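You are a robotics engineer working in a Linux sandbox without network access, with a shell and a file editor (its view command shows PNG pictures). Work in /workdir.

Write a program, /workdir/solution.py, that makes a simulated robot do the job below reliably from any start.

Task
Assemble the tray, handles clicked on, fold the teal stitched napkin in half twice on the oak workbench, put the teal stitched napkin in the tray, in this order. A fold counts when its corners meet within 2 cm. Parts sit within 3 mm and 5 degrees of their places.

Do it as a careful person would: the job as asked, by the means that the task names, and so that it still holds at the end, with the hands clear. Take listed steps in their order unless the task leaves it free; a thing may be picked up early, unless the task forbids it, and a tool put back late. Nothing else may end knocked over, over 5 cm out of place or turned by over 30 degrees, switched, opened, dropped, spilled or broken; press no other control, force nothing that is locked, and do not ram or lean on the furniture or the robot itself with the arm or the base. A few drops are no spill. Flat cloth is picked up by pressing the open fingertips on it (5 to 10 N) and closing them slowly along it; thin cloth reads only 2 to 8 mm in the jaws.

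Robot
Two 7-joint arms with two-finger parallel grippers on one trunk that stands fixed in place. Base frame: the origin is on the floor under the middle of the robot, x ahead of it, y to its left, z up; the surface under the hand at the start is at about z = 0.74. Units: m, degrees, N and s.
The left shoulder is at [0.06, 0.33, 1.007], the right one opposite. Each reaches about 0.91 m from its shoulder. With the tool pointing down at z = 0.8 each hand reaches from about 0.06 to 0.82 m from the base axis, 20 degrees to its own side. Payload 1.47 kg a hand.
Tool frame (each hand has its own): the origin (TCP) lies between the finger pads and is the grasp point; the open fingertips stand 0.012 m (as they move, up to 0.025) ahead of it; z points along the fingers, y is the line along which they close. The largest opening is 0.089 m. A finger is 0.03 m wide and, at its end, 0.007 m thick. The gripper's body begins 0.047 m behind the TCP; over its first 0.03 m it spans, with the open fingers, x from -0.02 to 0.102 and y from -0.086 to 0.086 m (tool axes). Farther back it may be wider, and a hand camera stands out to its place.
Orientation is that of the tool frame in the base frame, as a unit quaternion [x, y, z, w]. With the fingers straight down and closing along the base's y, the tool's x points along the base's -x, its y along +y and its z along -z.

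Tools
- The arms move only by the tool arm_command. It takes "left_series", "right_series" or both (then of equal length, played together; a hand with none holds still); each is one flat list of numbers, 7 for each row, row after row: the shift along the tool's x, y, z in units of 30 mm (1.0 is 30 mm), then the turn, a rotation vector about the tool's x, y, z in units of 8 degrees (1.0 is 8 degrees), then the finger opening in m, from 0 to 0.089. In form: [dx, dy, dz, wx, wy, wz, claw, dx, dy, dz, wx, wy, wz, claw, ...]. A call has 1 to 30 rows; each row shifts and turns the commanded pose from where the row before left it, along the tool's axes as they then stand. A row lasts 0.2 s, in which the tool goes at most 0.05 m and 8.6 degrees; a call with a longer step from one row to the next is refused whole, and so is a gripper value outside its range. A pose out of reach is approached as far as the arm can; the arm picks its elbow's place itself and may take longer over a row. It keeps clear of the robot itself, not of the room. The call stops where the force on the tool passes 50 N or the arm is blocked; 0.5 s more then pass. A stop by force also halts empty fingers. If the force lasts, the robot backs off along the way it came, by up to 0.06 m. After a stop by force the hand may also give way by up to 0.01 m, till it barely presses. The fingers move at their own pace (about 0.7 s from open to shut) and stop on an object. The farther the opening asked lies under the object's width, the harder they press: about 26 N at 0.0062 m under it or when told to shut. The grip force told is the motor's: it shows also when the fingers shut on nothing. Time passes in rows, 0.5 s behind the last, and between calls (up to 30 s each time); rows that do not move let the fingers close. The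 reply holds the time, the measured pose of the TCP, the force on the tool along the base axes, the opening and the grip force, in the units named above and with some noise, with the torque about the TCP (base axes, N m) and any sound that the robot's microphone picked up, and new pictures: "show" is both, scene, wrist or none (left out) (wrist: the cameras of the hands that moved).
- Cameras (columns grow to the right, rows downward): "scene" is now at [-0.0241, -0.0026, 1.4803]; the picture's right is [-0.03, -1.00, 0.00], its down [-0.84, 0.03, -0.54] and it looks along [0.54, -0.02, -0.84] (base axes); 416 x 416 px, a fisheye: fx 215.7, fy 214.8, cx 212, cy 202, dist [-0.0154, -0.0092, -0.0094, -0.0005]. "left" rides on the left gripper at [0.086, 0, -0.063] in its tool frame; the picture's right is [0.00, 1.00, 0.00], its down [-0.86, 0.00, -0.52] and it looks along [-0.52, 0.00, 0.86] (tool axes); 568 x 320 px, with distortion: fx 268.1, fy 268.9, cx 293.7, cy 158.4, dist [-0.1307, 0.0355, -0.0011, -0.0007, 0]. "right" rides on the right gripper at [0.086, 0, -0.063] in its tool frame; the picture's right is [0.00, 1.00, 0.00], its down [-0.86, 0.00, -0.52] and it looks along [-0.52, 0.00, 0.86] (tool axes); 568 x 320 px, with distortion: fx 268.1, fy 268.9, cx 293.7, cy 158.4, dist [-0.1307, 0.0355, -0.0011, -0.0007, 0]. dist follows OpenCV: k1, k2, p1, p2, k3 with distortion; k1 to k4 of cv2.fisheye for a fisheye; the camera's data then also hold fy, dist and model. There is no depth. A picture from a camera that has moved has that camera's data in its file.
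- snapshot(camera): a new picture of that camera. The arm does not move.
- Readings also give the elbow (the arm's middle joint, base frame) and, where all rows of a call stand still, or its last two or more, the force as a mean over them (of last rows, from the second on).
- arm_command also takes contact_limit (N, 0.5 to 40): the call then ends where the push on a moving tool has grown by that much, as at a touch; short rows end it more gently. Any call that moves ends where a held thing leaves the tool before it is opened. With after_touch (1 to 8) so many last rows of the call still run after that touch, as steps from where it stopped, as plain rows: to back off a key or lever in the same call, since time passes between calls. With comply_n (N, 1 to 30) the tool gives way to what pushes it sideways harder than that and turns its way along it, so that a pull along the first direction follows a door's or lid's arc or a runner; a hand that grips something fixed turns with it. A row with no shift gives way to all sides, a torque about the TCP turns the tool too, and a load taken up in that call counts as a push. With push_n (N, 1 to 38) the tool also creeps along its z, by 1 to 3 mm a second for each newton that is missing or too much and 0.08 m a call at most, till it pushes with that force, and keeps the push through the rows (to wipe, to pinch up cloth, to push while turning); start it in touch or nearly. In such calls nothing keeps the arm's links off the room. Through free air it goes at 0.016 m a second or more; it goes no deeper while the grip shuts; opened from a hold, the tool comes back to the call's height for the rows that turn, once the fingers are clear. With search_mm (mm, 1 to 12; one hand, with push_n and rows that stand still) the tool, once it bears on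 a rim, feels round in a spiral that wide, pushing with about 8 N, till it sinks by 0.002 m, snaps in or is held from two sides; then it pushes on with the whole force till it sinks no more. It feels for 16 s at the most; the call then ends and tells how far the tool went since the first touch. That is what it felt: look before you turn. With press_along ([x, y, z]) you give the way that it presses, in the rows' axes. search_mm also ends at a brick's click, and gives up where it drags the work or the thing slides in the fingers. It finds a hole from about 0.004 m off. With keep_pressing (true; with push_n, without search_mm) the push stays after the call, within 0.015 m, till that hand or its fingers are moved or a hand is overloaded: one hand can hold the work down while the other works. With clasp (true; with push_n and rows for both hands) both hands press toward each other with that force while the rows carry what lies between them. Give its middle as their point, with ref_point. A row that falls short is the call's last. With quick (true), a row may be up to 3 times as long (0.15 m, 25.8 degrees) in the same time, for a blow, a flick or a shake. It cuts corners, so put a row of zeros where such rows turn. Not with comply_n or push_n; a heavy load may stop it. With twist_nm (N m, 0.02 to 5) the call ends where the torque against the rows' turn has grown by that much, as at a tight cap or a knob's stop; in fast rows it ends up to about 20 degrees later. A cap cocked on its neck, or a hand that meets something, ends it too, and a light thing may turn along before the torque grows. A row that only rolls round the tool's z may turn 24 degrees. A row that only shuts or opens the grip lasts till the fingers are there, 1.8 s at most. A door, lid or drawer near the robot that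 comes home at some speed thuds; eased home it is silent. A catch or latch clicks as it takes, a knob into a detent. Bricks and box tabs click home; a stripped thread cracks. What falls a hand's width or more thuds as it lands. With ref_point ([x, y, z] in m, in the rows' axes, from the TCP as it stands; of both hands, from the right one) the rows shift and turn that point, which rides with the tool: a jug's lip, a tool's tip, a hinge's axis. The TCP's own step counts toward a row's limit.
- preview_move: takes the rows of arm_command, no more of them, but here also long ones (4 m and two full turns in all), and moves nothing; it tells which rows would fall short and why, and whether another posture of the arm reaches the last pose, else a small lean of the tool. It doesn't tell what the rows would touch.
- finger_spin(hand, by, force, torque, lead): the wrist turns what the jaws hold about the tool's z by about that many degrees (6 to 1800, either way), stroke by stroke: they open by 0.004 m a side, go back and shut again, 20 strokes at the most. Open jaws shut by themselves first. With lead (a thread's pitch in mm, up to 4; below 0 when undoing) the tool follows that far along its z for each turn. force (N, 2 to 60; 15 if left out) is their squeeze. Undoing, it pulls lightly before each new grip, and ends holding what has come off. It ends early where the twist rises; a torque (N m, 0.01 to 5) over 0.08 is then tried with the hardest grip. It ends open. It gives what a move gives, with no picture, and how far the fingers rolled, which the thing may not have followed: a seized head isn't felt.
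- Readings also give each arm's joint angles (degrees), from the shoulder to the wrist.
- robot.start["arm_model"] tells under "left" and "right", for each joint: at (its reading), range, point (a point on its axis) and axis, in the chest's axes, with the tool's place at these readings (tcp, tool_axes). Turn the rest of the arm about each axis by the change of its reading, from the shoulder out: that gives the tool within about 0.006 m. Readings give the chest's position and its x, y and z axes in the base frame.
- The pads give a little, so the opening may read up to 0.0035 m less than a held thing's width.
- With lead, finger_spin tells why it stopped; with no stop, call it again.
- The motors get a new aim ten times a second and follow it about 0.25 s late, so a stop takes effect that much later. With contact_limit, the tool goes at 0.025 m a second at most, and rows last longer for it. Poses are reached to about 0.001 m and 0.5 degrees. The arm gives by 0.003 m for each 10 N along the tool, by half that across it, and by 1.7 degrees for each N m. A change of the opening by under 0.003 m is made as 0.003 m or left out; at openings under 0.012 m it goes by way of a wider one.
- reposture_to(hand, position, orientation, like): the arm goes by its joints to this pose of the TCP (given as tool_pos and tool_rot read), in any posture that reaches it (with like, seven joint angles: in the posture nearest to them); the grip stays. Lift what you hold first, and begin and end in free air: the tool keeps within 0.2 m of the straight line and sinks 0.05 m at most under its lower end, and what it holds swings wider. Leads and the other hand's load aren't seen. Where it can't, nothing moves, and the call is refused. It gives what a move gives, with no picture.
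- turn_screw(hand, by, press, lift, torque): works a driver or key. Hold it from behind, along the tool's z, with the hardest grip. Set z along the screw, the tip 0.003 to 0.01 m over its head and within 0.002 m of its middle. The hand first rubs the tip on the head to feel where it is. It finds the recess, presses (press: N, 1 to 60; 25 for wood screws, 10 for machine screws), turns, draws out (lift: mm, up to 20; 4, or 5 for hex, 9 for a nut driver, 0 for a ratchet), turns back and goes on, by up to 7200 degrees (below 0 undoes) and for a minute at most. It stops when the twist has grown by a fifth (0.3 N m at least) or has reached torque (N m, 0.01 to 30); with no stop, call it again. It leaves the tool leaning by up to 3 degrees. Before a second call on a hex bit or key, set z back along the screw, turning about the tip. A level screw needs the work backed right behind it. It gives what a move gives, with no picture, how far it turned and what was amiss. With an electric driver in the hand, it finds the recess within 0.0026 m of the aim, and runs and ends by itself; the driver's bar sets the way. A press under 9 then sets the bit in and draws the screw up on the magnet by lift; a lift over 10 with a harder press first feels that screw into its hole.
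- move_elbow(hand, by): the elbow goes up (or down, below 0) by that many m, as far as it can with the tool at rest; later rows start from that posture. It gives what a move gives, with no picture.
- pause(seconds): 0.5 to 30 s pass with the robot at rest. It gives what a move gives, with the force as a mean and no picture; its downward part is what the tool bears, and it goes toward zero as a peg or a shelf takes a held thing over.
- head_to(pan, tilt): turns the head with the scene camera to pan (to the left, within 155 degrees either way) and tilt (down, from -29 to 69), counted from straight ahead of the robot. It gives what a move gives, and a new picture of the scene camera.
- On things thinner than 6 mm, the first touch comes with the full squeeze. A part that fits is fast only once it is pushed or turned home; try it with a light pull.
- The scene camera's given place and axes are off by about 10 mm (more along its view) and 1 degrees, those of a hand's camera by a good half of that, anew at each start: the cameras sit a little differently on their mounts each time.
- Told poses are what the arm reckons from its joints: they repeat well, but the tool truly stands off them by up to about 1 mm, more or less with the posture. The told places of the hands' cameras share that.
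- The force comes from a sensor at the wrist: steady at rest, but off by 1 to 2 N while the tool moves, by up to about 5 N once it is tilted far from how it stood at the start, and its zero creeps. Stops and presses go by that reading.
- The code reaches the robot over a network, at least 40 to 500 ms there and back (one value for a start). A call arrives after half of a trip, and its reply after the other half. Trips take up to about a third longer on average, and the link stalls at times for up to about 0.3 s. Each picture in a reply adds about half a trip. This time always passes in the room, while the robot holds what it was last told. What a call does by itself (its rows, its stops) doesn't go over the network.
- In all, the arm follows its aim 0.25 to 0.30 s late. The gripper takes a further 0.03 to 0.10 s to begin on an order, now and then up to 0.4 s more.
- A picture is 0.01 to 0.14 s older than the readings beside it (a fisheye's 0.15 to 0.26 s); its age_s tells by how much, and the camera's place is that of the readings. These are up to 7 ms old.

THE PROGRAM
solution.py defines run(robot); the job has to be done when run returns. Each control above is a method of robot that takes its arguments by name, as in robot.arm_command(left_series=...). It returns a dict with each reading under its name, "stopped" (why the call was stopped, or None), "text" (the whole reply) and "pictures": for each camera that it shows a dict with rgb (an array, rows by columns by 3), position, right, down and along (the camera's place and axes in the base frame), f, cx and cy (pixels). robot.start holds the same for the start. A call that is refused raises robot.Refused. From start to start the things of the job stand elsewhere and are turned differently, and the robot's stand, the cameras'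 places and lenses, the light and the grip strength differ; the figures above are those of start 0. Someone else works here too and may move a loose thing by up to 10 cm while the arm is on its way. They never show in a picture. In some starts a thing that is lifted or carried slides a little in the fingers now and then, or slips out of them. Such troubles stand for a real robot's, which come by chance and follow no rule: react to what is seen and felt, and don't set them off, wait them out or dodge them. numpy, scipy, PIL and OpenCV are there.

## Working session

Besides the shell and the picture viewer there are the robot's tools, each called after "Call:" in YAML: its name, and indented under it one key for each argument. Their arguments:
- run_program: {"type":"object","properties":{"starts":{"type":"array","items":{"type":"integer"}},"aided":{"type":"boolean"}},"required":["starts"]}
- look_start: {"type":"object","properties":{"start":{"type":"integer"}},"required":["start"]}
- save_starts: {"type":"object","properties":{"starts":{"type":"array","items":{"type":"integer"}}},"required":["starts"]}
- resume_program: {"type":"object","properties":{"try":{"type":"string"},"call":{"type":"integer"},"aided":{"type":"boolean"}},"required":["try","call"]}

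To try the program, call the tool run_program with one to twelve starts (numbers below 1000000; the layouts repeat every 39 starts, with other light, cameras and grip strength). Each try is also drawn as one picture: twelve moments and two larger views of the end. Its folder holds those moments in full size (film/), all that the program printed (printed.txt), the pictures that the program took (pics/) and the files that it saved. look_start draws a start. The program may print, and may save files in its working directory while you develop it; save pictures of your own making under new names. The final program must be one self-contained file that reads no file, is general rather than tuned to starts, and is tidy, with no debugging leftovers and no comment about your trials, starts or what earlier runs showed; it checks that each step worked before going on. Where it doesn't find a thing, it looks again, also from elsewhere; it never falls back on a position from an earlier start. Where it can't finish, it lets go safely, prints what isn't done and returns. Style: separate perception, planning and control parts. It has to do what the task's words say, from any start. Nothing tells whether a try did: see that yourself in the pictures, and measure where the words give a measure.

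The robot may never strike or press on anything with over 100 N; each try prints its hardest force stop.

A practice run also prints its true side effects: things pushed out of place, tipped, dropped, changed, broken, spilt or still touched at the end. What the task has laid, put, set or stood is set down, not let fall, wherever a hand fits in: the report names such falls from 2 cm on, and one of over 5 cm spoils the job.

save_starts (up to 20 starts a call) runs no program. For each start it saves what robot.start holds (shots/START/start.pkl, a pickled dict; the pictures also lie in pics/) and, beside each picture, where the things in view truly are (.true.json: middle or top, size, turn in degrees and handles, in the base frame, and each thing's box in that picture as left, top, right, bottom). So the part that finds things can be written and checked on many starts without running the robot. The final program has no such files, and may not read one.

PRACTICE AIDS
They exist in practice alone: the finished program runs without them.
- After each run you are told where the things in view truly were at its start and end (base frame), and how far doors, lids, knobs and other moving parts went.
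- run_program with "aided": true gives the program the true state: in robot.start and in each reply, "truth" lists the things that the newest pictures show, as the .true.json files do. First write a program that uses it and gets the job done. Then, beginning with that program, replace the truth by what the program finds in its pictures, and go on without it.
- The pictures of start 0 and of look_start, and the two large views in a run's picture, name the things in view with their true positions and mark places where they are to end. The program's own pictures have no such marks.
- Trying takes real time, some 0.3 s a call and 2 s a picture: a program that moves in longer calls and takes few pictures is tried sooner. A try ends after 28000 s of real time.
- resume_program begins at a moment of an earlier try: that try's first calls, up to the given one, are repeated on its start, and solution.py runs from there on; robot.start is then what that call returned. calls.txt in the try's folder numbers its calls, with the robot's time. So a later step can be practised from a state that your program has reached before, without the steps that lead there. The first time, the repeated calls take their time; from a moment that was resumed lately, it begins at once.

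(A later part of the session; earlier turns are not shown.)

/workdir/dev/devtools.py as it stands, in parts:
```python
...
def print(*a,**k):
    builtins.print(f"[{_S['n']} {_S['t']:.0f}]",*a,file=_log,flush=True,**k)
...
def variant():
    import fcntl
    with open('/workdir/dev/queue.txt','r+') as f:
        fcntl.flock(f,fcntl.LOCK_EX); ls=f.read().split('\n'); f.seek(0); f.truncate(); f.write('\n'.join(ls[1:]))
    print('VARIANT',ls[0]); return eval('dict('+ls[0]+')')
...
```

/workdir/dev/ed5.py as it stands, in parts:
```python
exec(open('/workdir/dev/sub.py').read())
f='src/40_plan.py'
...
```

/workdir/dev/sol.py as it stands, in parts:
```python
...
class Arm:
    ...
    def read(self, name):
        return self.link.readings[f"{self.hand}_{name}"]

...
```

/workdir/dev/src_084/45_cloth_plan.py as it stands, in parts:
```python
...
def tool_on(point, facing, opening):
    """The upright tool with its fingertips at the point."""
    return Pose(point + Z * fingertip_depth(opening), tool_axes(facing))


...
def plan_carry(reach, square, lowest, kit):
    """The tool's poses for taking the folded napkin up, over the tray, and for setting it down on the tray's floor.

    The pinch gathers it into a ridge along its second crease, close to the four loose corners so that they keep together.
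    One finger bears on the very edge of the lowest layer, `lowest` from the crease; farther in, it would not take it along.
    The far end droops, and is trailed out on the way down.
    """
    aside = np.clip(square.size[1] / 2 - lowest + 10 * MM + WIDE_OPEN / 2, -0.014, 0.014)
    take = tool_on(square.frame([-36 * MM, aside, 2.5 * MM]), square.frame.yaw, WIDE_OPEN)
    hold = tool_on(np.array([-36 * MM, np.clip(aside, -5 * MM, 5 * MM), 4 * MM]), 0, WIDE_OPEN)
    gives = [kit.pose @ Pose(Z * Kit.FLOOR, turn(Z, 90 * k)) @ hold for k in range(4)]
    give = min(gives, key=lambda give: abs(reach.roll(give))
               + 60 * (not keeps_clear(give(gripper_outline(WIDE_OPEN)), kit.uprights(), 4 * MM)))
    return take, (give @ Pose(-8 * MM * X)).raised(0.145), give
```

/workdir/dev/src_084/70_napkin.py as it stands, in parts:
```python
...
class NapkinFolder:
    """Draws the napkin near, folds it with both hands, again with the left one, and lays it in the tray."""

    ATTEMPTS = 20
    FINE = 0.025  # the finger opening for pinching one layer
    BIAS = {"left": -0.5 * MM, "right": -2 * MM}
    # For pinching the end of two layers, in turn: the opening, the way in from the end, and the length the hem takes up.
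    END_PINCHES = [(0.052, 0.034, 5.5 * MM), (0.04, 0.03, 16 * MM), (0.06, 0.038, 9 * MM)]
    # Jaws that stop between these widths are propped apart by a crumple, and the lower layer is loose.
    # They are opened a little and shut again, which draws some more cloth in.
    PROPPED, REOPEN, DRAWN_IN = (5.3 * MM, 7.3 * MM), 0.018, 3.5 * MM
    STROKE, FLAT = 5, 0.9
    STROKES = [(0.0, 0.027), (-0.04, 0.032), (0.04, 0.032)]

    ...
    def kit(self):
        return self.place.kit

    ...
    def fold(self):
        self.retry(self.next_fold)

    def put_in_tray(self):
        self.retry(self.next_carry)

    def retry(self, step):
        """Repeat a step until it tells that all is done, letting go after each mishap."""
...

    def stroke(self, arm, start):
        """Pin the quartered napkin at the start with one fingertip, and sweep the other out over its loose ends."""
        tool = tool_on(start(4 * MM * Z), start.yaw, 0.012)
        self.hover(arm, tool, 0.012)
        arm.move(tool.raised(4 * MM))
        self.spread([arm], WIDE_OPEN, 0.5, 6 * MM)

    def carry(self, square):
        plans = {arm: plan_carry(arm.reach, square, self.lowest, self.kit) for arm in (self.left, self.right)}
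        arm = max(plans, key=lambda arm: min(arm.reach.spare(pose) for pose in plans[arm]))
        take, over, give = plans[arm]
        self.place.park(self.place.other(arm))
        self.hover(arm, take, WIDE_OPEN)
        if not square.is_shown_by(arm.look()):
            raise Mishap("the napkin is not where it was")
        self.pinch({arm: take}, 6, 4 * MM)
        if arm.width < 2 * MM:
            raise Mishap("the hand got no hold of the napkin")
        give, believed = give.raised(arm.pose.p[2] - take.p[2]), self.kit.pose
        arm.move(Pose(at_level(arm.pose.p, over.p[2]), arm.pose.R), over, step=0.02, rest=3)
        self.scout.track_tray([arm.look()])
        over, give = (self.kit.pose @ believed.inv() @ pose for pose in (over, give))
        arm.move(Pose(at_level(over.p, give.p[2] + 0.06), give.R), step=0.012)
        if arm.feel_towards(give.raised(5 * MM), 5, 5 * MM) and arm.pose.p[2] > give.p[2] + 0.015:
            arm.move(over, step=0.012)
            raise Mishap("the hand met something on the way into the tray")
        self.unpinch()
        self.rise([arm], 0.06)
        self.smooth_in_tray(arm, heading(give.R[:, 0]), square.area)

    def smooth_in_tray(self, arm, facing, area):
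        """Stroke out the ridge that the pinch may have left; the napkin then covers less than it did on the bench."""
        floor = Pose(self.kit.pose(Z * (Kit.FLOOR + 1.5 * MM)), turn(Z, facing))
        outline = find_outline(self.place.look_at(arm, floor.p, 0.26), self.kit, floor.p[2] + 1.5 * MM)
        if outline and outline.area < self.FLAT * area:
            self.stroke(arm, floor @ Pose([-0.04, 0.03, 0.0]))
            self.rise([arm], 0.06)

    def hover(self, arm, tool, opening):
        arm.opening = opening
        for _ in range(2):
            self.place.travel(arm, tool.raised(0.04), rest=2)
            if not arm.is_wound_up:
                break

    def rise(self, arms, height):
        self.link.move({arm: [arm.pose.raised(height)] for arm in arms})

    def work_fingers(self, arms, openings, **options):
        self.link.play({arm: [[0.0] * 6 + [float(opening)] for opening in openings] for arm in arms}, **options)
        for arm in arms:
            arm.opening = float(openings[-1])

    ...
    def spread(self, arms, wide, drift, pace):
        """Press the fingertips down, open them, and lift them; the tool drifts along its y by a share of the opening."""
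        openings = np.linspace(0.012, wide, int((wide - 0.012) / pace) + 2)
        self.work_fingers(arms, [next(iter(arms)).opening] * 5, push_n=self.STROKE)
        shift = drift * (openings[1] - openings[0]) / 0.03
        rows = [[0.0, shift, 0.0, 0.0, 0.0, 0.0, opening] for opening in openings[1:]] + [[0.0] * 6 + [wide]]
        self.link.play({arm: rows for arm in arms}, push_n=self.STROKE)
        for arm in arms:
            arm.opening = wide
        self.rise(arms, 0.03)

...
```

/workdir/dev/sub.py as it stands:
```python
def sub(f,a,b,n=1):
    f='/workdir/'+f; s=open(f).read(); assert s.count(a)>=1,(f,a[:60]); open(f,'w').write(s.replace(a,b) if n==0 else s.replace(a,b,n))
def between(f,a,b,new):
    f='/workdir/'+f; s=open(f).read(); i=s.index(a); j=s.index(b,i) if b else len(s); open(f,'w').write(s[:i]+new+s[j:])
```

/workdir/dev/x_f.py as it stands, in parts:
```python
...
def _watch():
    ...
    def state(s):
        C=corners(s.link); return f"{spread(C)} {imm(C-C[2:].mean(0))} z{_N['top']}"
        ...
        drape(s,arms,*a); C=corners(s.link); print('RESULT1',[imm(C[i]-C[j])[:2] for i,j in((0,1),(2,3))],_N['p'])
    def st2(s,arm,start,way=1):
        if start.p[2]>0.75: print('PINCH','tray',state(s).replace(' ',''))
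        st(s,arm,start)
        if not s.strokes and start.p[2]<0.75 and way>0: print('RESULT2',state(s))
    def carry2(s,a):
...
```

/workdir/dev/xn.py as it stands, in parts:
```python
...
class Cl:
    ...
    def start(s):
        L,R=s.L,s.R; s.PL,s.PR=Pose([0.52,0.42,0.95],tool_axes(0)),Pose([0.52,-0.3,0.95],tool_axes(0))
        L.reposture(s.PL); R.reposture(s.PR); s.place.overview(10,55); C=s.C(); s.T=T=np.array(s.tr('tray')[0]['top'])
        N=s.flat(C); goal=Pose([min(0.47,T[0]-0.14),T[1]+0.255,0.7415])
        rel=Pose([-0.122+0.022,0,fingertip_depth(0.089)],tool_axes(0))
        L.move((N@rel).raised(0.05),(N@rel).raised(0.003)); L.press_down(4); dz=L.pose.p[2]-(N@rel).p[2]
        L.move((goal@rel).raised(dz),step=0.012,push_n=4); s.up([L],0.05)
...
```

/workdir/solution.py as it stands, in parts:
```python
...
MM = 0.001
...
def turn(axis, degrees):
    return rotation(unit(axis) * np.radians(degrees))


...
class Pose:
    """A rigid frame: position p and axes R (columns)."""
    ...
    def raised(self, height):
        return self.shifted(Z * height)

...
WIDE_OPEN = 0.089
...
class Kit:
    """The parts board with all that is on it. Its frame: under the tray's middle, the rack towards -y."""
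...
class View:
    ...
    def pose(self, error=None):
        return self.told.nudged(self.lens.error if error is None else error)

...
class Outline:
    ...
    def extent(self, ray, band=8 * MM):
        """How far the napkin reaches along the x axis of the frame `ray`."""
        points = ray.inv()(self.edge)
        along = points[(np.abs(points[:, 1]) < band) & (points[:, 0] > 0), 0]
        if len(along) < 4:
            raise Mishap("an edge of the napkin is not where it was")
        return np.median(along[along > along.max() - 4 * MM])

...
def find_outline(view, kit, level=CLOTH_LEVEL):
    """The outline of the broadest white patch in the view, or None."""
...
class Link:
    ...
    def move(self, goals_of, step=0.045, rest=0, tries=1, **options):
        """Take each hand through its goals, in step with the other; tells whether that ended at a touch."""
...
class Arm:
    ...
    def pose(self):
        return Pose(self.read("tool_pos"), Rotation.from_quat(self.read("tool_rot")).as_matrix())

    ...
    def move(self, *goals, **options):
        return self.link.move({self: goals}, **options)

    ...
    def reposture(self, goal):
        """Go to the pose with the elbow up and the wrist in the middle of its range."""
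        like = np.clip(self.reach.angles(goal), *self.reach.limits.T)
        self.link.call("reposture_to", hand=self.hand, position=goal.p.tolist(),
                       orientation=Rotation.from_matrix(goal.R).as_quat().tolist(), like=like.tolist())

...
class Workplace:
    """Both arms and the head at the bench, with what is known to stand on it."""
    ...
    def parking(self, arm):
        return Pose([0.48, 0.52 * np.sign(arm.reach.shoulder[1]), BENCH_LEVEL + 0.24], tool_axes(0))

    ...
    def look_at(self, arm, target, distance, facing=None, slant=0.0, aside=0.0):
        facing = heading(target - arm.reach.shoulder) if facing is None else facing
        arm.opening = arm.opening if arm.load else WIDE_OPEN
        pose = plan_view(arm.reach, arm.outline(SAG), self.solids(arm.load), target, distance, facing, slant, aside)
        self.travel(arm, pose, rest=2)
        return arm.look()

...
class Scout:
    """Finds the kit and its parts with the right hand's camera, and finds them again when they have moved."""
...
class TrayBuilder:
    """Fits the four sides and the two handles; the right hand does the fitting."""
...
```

```bash
cd /workdir; cat > /tmp/r.py <<'EOF'
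import re,glob,numpy as np
rows=[]
for r in ('076','077','080'):
  for d in sorted(glob.glob(f'/workdir/runs/{r}_start*')):
    L=open(d+'/log.txt').read().splitlines()
    if not any('RESULT3' in l for l in L): continue
    O=[]
    for l in L:
        m=re.search(r' O \[(-?\d+), (-?\d+)\] (\S+) \[(\d+), (\d+)\]',l)
        if m and int(m[5])<160 and int(m[4])<160: O.append([float(x) for x in m.groups()])
        if 'plan_carry' in l: aside=float(re.search(r'aside (\S+)',l)[1]); break
    l=[l for l in L if 'RESULT3' in l][-1]; m=eval(l.split(' m ')[1]); T=l.split()[3]
    a,b=O[0],O[-1]
    roll=(a[1]+a[4]/2)-(b[1]+b[4]/2)
    e=b[4]/2-aside+44.5
    rows.append([a[4],b[4],roll,b[2],e+m[2],e+m[3],e+m[0],e+m[1]])
    print(r,d[-4:],'first',a[4],'last',b[4],'roll %.1f'%roll,'yaw',a[2],b[2],'true',[round(e+x) for x in m],'finger',round(e),'T',T)
R=np.array(rows); y=(R[:,4]+R[:,5])/2
for name,X in (('const',[]),('first',[0]),('last',[1]),('first,roll',[0,2]),('first,last',[0,1]),('all',[0,1,2])):
    A=np.c_[np.ones(len(R)),R[:,X]-R[:,X].mean(0)]; c=np.linalg.lstsq(A,y,rcond=None)[0]; print(name,c.round(2),R[:,X].mean(0).round(1),(y-A@c).std().round(2))
print((y-R[:,0]).mean(),(y-R[:,0]).std())
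EOF
python3 /tmp/r.py
```

```text
076 1003 first 126.0 last 130.0 roll 13.0 yaw 3.4 2.8 true [116, 128, 123, 117] finger 117 T 13
076 1004 first 124.0 last 133.0 roll 13.5 yaw 1.0 5.2 true [122, 132, 123, 118] finger 116 T 13
076 1008 first 127.0 last 128.0 roll 17.5 yaw 1.5 -0.3 true [116, 125, 130, 125] finger 118 T 13
076 1009 first 128.0 last 127.0 roll 13.5 yaw 1.8 1.7 true [117, 125, 126, 121] finger 119 T 12
076 1013 first 127.0 last 130.0 roll 21.5 yaw 0.7 -0.3 true [121, 123, 125, 122] finger 119 T 11
076 1021 first 128.0 last 129.0 roll 18.5 yaw 3.2 1.6 true [115, 128, 127, 119] finger 119 T 18
076 1026 first 125.0 last 132.0 roll 7.5 yaw 1.8 4.8 true [121, 129, 124, 118] finger 117 T 11
076 1029 first 126.0 last 132.0 roll 17.0 yaw 2.4 1.9 true [122, 128, 124, 117] finger 118 T 13
076 1030 first 124.0 last 135.0 roll 12.5 yaw 4.4 5.4 true [118, 127, 124, 122] finger 116 T 15
076 1033 first 124.0 last 134.0 roll 8.0 yaw 5.2 9.7 true [120, 129, 122, 119] finger 116 T 11
076 2005 first 126.0 last 129.0 roll 12.5 yaw 1.9 2.1 true [120, 126, 124, 118] finger 118 T 12
076 2006 first 125.0 last 130.0 roll 13.5 yaw 0.6 0.4 true [115, 126, 124, 120] finger 117 T 15
077 1001 first 126.0 last 132.0 roll 37.0 yaw 1.5 -0.8 true [123, 133, 121, 117] finger 120 T 34
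077 1003 first 125.0 last 133.0 roll 21.0 yaw 1.5 -0.4 true [122, 132, 125, 119] finger 119 T 17
077 1007 first 126.0 last 131.0 roll 18.5 yaw 3.0 3.9 true [120, 126, 124, 115] finger 120 T 17
077 1009 first 126.0 last 133.0 roll 12.5 yaw 1.2 1.6 true [114, 126, 127, 119] finger 120 T 16
077 1012 first 126.0 last 129.0 roll 15.5 yaw 2.3 1.1 true [116, 126, 124, 118] finger 120 T 11
077 1013 first 127.0 last 135.0 roll 12.0 yaw 0.6 2.7 true [120, 133, 126, 118] finger 121 T 19
077 1021 first 127.0 last 127.0 roll 12.0 yaw -0.7 1.7 true [114, 122, 127, 126] finger 120 T 11
077 1027 first 126.0 last 128.0 roll 15.0 yaw 1.8 3.6 true [118, 123, 124, 118] finger 120 T 9
077 2005 first 125.0 last 134.0 roll 14.5 yaw 0.6 0.8 true [120, 129, 125, 120] finger 119 T 11
077 2006 first 126.0 last 127.0 roll 15.5 yaw 0.8 1.8 true [117, 121, 124, 120] finger 119 T 7
080 1009 first 132.0 last 131.0 roll 12.5 yaw 10.2 9.9 true [112, 117, 131, 124] finger 122 T 9
080 1013 first 131.0 last 133.0 roll 32.0 yaw 12.9 13.4 true [115, 129, 126, 117] finger 120 T 13
080 1020 first 130.0 last 131.0 roll 22.5 yaw 0.4 1.8 true [112, 120, 132, 127] finger 120 T 25
080 1033 first 131.0 last 136.0 roll 17.5 yaw 1.3 -2.2 true [115, 123, 125, 119] finger 121 T 14
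080 2005 first 129.0 last 130.0 roll 11.5 yaw 0.2 2.2 true [120, 122, 125, 122] finger 119 T 12
080 2022 first 130.0 last 132.0 roll 17.0 yaw -0.0 -6.7 true [120, 122, 124, 118] finger 120 T 20
080 2023 first 131.0 last 134.0 roll 22.5 yaw 0.3 -0.7 true [109, 126, 129, 120] finger 121 T 18
const [122.54] [] 2.51
first [122.54   0.6 ] [127.] 2.11
last [122.54  -0.23] [131.2] 2.44
first,roll [ 1.2254e+02  6.9000e-01 -1.0000e-01] [127.   16.5] 2.03
first,last [122.54   0.61  -0.25] [127.  131.2] 2.01
all [ 1.2254e+02  6.9000e-01 -2.3000e-01 -9.0000e-02] [127.  131.2  16.5] 1.94
-4.4896551724137925 2.2921672965943585
```

```bash
cd /workdir; for r in 076 077 080; do grep -h "RESULT[123]" runs/${r}_start*/log.txt; done | python3 -c "
import sys,re,numpy as np
D={}
for l in sys.stdin:
    k=re.search(r'RESULT\d',l)[0]; D.setdefault(k,[]).append(eval(re.search(r'\[\[.*?\]\]',l)[0]))
for k,v in D.items():
    v=np.array(v,float); print(k,len(v),np.median(v,0).round(1).tolist(),v.std(0).round(1).tolist())
"; sed -n 1,15p dev/x_f.py | cut -c1-220; head -3 runs/084_start2029/calls.txt; ls runs/084_start2029/pics/*.png | xargs -n1 basename | sed 's/.png//; s/_right/r/; s/_left/l/; s/_scene/s/' | tr '\n' ' '
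```

```text
RESULT1 31 [[4.0, 0.0], [-1.0, 0.0]] [[3.2, 2.2], [1.5, 2.3]]
RESULT2 29 [[-1.0, 4.0, 4.0], [1.0, -4.0, 1.0], [3.0, -3.0, -1.0], [-3.0, 3.0, 1.0]] [[4.9, 5.3, 1.3], [4.9, 5.7, 1.1], [1.5, 0.8, 0.2], [1.5, 0.9, 0.7]]
RESULT3 29 [[0.0, 1.0, 3.0], [1.0, -8.0, 2.0], [2.0, -3.0, -1.0], [-3.0, 3.0, 0.0]] [[5.1, 5.5, 1.6], [5.2, 7.2, 1.6], [1.3, 2.6, 0.8], [1.3, 2.6, 1.0]]
def imm(v): return np.round(np.asarray(v)*1000).astype(int).tolist()
def spread(C): return round(1000*max(np.linalg.norm(a-b) for a in C for b in C))
_N={'I':None,'ims':[],'p':''}
def corners(link):
    if 'truth' not in link.readings: _N['top']=0; _N['t']={'centre':np.zeros(3)}; return np.zeros((4,3))
    link.call('snapshot',camera='scene')
    ts=truth('teal')
    if not ts: link.call('head_to',pan=10,tilt=55); ts=truth('teal')
    if not ts: _N['top']=0; return np.zeros((4,3))
    t=_N['t']=ts[0]; C=np.array(t['own_corners']); _N['top']=round((t['top_z']-0.74)*1000)
    if _N['I'] is None:
        o=np.argsort(-C[:,0]); fl,fr=sorted(o[:2],key=lambda i:-C[i,1]); nl,nr=sorted(o[2:],key=lambda i:-C[i,1]); _N['I']=[fl,nl,fr,nr]
    return C[_N['I']]
def _watch():
    F=NapkinFolder; pinch,drape,carry,f2,st=F.pinch,F.drape,F.carry,F.fold_second,F.stroke
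1 3.3 s reposture_to
2 6.7 s reposture_to
3 7.7 s arm_command
000l 000r 000s 005s 007s 009r 012r 015r 022l 025l 029r 031r 033r 036r 039r 041r 044r 055l 056r 074r 076r 084r 086r 088r 091r 093r 095r 098r 100r 102r 105r 108r 110r 121r 123r 125r 128r 130r 132r 134r 136r 158r 160r 162r 164r 166r 169r 175r 178r 187r 189r 191r 193r 195r 197r 200r 202r 209r 212r 214r 216r 218r 220r 222r 224r 232r 234r 236r 239r 241r 243r 245r 249r 257r 259r 261r 263r 265r 268r 270r 272r 280r 285r 287r 289r 291r 293r 315r 317r 319r 321r 323r 325r 327r 329r 347r 349r 351r 353r 355r 357r 359r 361r 371r 373r 375r 377r 379r 382r 384r 386r 411r 413r 419r 429r 431r 435r 437r 443r 453r 455r 457r 463r 469r 486r 488r 491r 493r 498r 510r 512r 515r 517r 522r 542r 544r 546r 548r 557l 558r 573r 575r 580r 597r 601r 604l 606l 608l 616l 618l 620r 631l 633l 638l 644l 653l 661l 669l 672r 674r 676r 679l 683r 688r 696r 699r 701r 703r 705r 707r 709r 
```

View /workdir/runs/084_start2029/film.png

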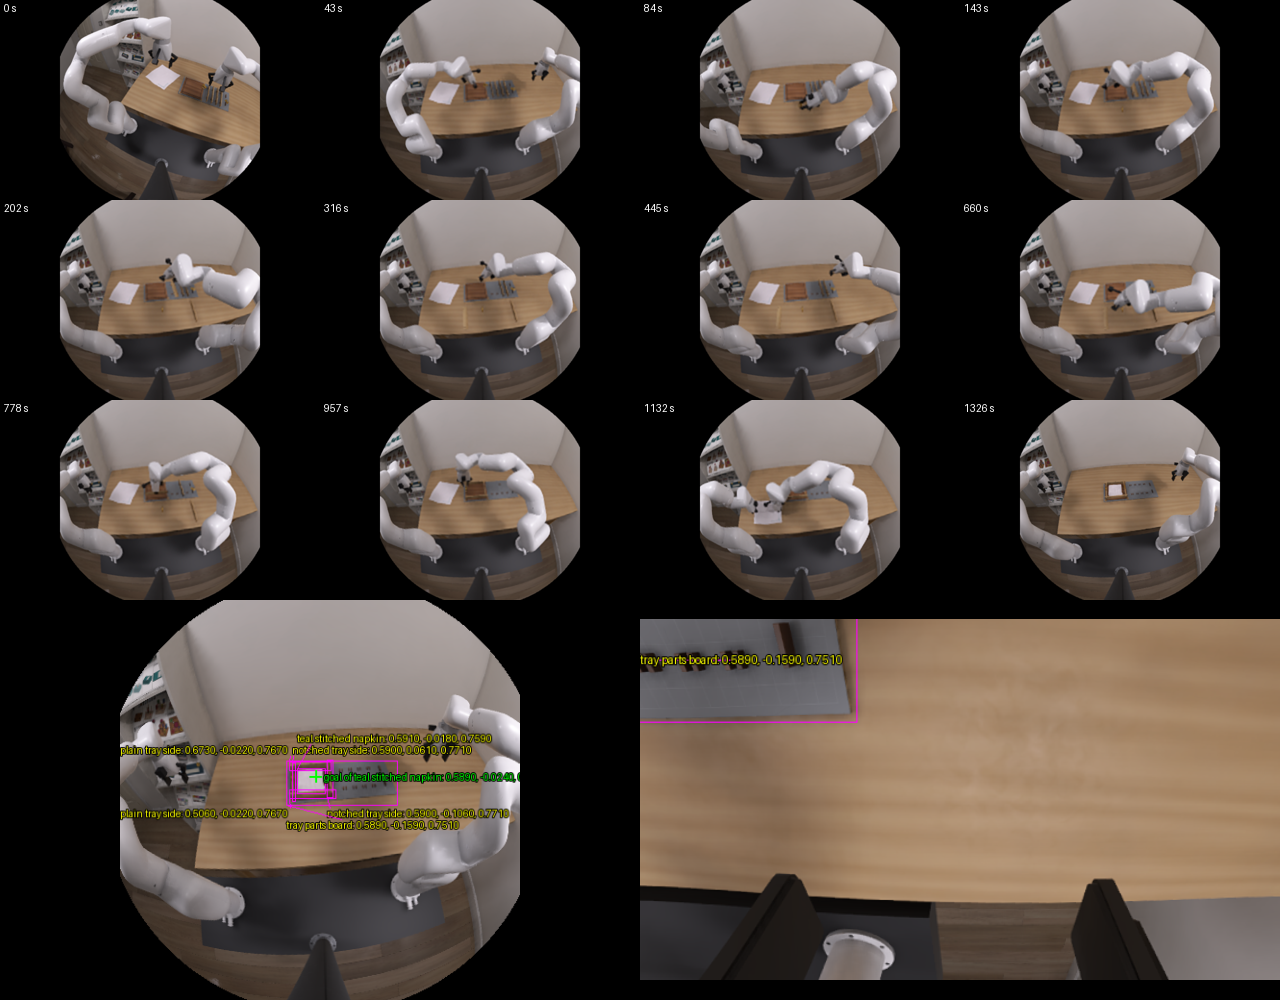

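```bash
cd /workdir; ls runs/077_start1001/pics/*.png | tail -14 | xargs -n1 basename | tr '\n' ' '; python3 - <<'EOF'
import cv2,numpy as np,glob,os
def g(d,k,box,s=2.6):
    f=glob.glob(f'/workdir/runs/{d}/pics/{k:03d}_*.png')[0]; im=cv2.imread(f)[box[1]:box[3],box[0]:box[2]]
    im=cv2.resize(im,(420,420),interpolation=cv2.INTER_CUBIC).astype(float); hi=np.percentile(im,97)
    im=np.clip((im/hi)**2.2*235,0,255).astype(np.uint8); cv2.putText(im,f'{d[-4:]} {k}',(2,14),0,0.5,(0,255,0),1); return im
d='084_start2033'
a=[g(d,422,(220,55,370,205)),g(d,425,(150,20,450,320)),g(d,431,(150,20,450,320))]
b=[g(d,439,(180,30,390,240)),g(d,449,(120,30,330,240)),g(d,459,(180,30,390,240))]
d='084_start2034'
c=[g(d,402,(220,40,370,190)),g(d,405,(150,20,450,320)),g(d,410,(150,20,450,320))]
cv2.imwrite('/workdir/dev/v.png',np.vstack([np.hstack(a),np.hstack(b),np.hstack(c)]))
EOF
```

```text
111_left.png 115_right.png 117_right.png 119_right.png 123_left.png 126_left.png 127_scene.png 133_left.png 142_left.png 143_scene.png 150_scene.png 153_right.png 155_right.png 157_right.png 
```

View /workdir/dev/v.png

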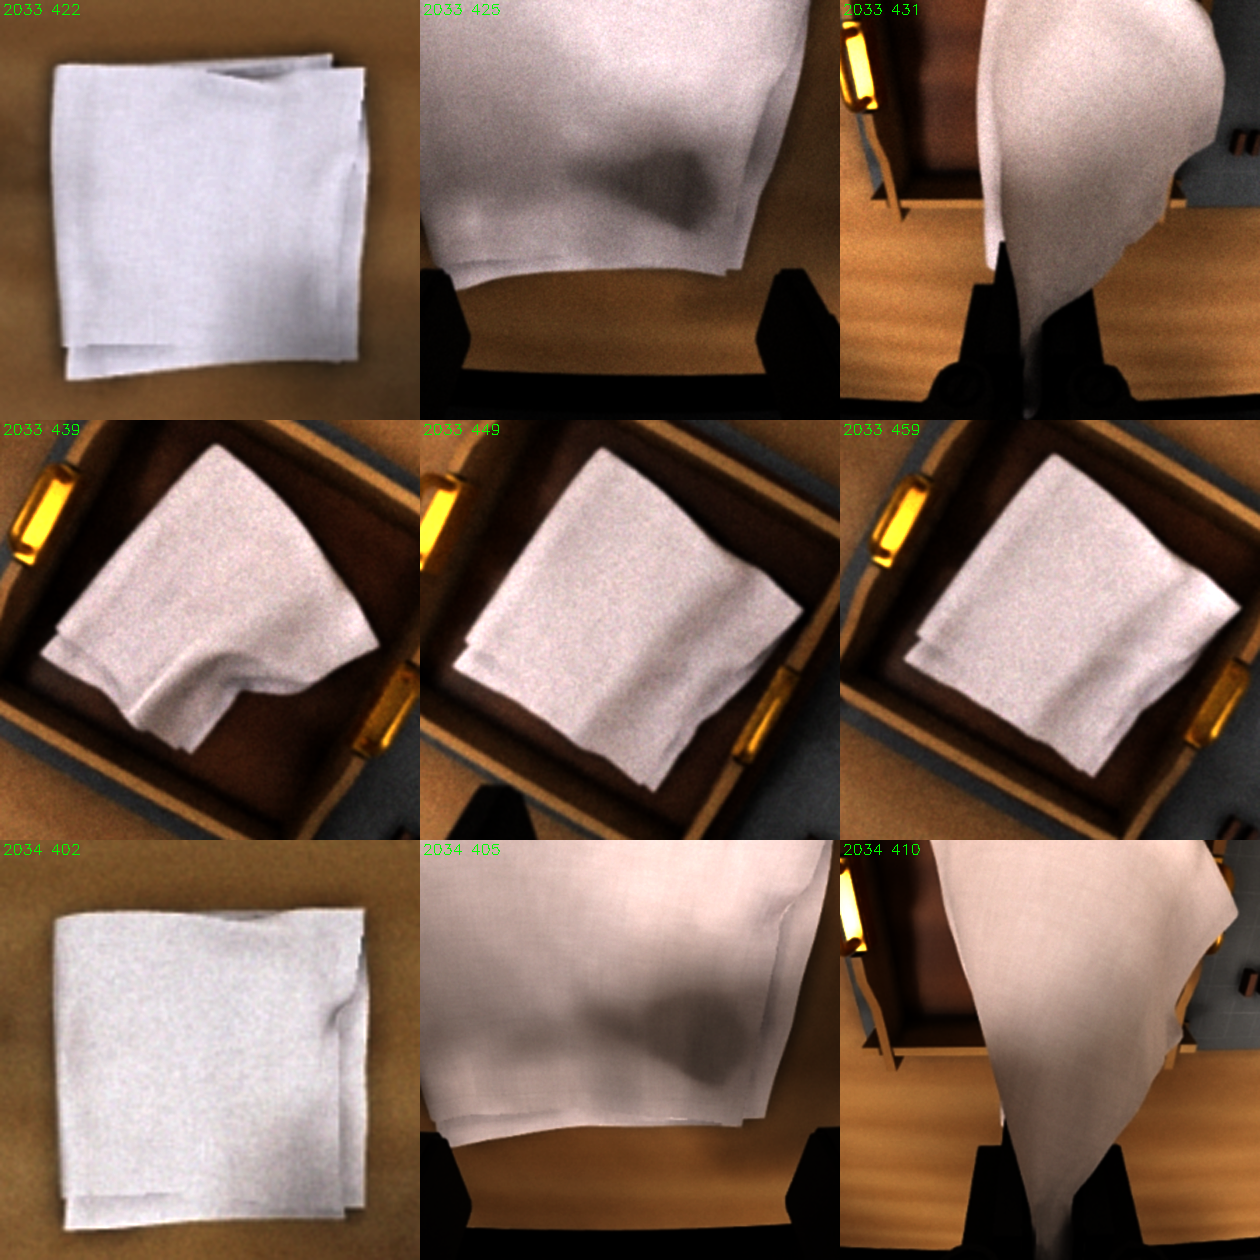

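```bash
cd /workdir; cat > /tmp/e.py <<'EOF'
exec(open('dev/sub.py').read())
f='src/70_napkin.py'
sub(f,'"right": -2 * MM}','"right": -3.3 * MM}')
between(f,'    def stroke(self, arm, start):','    def carry(','''    def stroke(self, arm, start, opening=0.012):
        """Pin the quartered napkin with the fingertip left of the start, and sweep the other out towards its loose ends."""
        tool = tool_on(start(4 * MM * Z), start.yaw, opening)
        self.hover(arm, tool, opening)
        arm.move(tool.raised(4 * MM))
        self.spread([arm], WIDE_OPEN, 0.5, 6 * MM)

''')
between(f,'    def smooth_in_tray(','    def hover(','''    def smooth_in_tray(self, arm, facing, area):
        """Pull out a ridge that the pinch may have left; the napkin then covers less than it did on the bench."""
        floor = Pose(self.kit.pose(Z * (Kit.FLOOR + 1.5 * MM)), turn(Z, facing))
        pin = floor @ Pose([-0.04, 0.042, 0.0], turn(Z, -90))
        for inset in (0.014, 0.018):
            outline = find_outline(self.place.look_at(arm, floor.p, 0.26), self.kit, floor.p[2] + 1.5 * MM)
            if not outline or outline.area > self.FLAT * area:
                return
            span = np.clip(outline.extent(pin) - inset, 0.03, WIDE_OPEN - 0.01)
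            self.stroke(arm, Pose(pin(X * span / 2), floor.R), span)
            self.rise([arm], 0.06)

''')
sub(f,'''        openings = np.linspace(0.012, wide, int((wide - 0.012) / pace) + 2)
        self.work_fingers(arms, [next(iter(arms)).opening] * 5, push_n=self.STROKE)
''','''        narrow = next(iter(arms)).opening
        self.work_fingers(arms, [narrow] * 5, push_n=self.STROKE)
        narrow = max(narrow, 0.012)
        openings = np.linspace(narrow, wide, int((wide - narrow) / pace) + 2)
''')
sub('src/45_cloth_plan.py','lowest + 10 * MM','lowest + 11 * MM')
sub('dev/x_f.py','''    def st2(s,arm,start,way=1):
        if start.p[2]>0.75: print('PINCH','tray',state(s).replace(' ',''))
        st(s,arm,start)
        if not s.strokes and start.p[2]<0.75 and way>0''','''    def st2(s,arm,start,opening=0.012):
        if start.p[2]>0.75: print('PINCH','tray',round(opening*1000),state(s).replace(' ',''))
        st(s,arm,start,opening)
        if not s.strokes and start.p[2]<0.75''')
EOF
python3 /tmp/e.py; grep -n "def variant" -A12 dev/*.py | head -30; cat > dev/x_n13.py <<'EOF'
def experiment(robot):
    v=variant(); print('PINCH',v)
    place=Workplace(robot); scout=Scout(place); tray,N=TrayBuilder(place,scout),NapkinFolder(place,scout)
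    for arm in (place.left,place.right): arm.reposture(place.parking(arm))
    tray.retry(scout.find_kit); tray.retry(scout.calibrate_left)
    try:
        N.fold()
        N.lowest+=v.get('out',0)*MM
        if v.get('part'):
            def un(drift=0.0):
                pinches,N.pinches=N.pinches,{}
                w=v['part']*MM; N.spread(pinches,w,-(WIDE_OPEN-w)/2/(w-0.012),4*MM)
            N.unpinch=un
        N.put_in_tray(); print('Done')
    except Failed as e: print('Stopped',e)
EOF
printf 'out=9\npart=50\nout=9\npart=50\nout=11\npart=55\nout=11\npart=45\nout=9\npart=50\n' > dev/queue.txt; dev/build.sh dev dev/x_f.py dev/x_n13.py; cat dev/build.sh; python3 -c "import ast;ast.parse(open('solution.py').read())"
```

```text
dev/devtools.py:11:def variant():
dev/devtools.py-12-    import fcntl
dev/devtools.py-13-    with open('/workdir/dev/queue.txt','r+') as f:
dev/devtools.py-14-        fcntl.flock(f,fcntl.LOCK_EX); ls=f.read().split('\n'); f.seek(0); f.truncate(); f.write('\n'.join(ls[1:]))
dev/devtools.py-15-    print('VARIANT',ls[0]); return eval('dict('+ls[0]+')')
dev/devtools.py-16-_known=('stopped','text','clock','pictures','truth','chest position','chest axes','head pan, tilt','arm_model')
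dev/devtools.py-17-class Recorder:
dev/devtools.py-18-    def __init__(s,robot):
dev/devtools.py-19-        s.r=robot; s.Refused=robot.Refused; s.start=dict(robot.start)
dev/devtools.py-20-        if 'arm_model' not in s.start: s.start['arm_model']=pickle.load(open('/workdir/shots/0/start.pkl','rb'))['arm_model']
dev/devtools.py-21-        _S['truth']=s.start.get('truth',[]); s.meta=open('meta.jsonl','w')
dev/devtools.py-22-    def __getattr__(s,name):
dev/devtools.py-23-        def f(**k):
--
dev/xl.py:21:def variant(name='q'):
dev/xl.py-22-    import fcntl
dev/xl.py-23-    with open('/workdir/dev/queue.txt','r+') as f:
dev/xl.py-24-        fcntl.flock(f,fcntl.LOCK_EX); ls=f.read().split('\n'); f.seek(0); f.truncate(); f.write('\n'.join(ls[1:]))
dev/xl.py-25-    print('VARIANT',ls[0]); return eval('dict('+ls[0]+')')
dev/xl.py-26-def play2(L,R,rl,rr,**k):
dev/xl.py-27-    for i in range(0,len(rl),30):
dev/xl.py-28-        rep=L.call('arm_command',left_series=[float(v) for r in rl[i:i+30] for v in r],right_series=[float(v) for r in rr[i:i+30] for v in r],**k)
dev/xl.py-29-        if rep['stopped']: return rep['stopped']
dev/xl.py-30-def go2(L,R,gl,gr,step=0.04,rest=0,**k):
dev/xl.py-31-    PL,PR=[L.pose],[R.pose]
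dev/xl.py-32-    for a,b in zip(gl,gr):
dev/xl.py-33-        pa,pb=L.between(PL[-1],a,step),R.between(PR[-1],b,step); n=max(len(pa),len(pb))
#!/bin/bash
# usage: build.sh            final build
#        build.sh dev [x.py] build with logging (and an experiment)
cd /workdir
if [ -z "$1" ]; then cat src/*.py > solution.py; else shift; cat src/*.py dev/devtools.py "$@" > solution.py; fi
cat src/*.py > dev/sol.py
python3 -m py_compile solution.py
```

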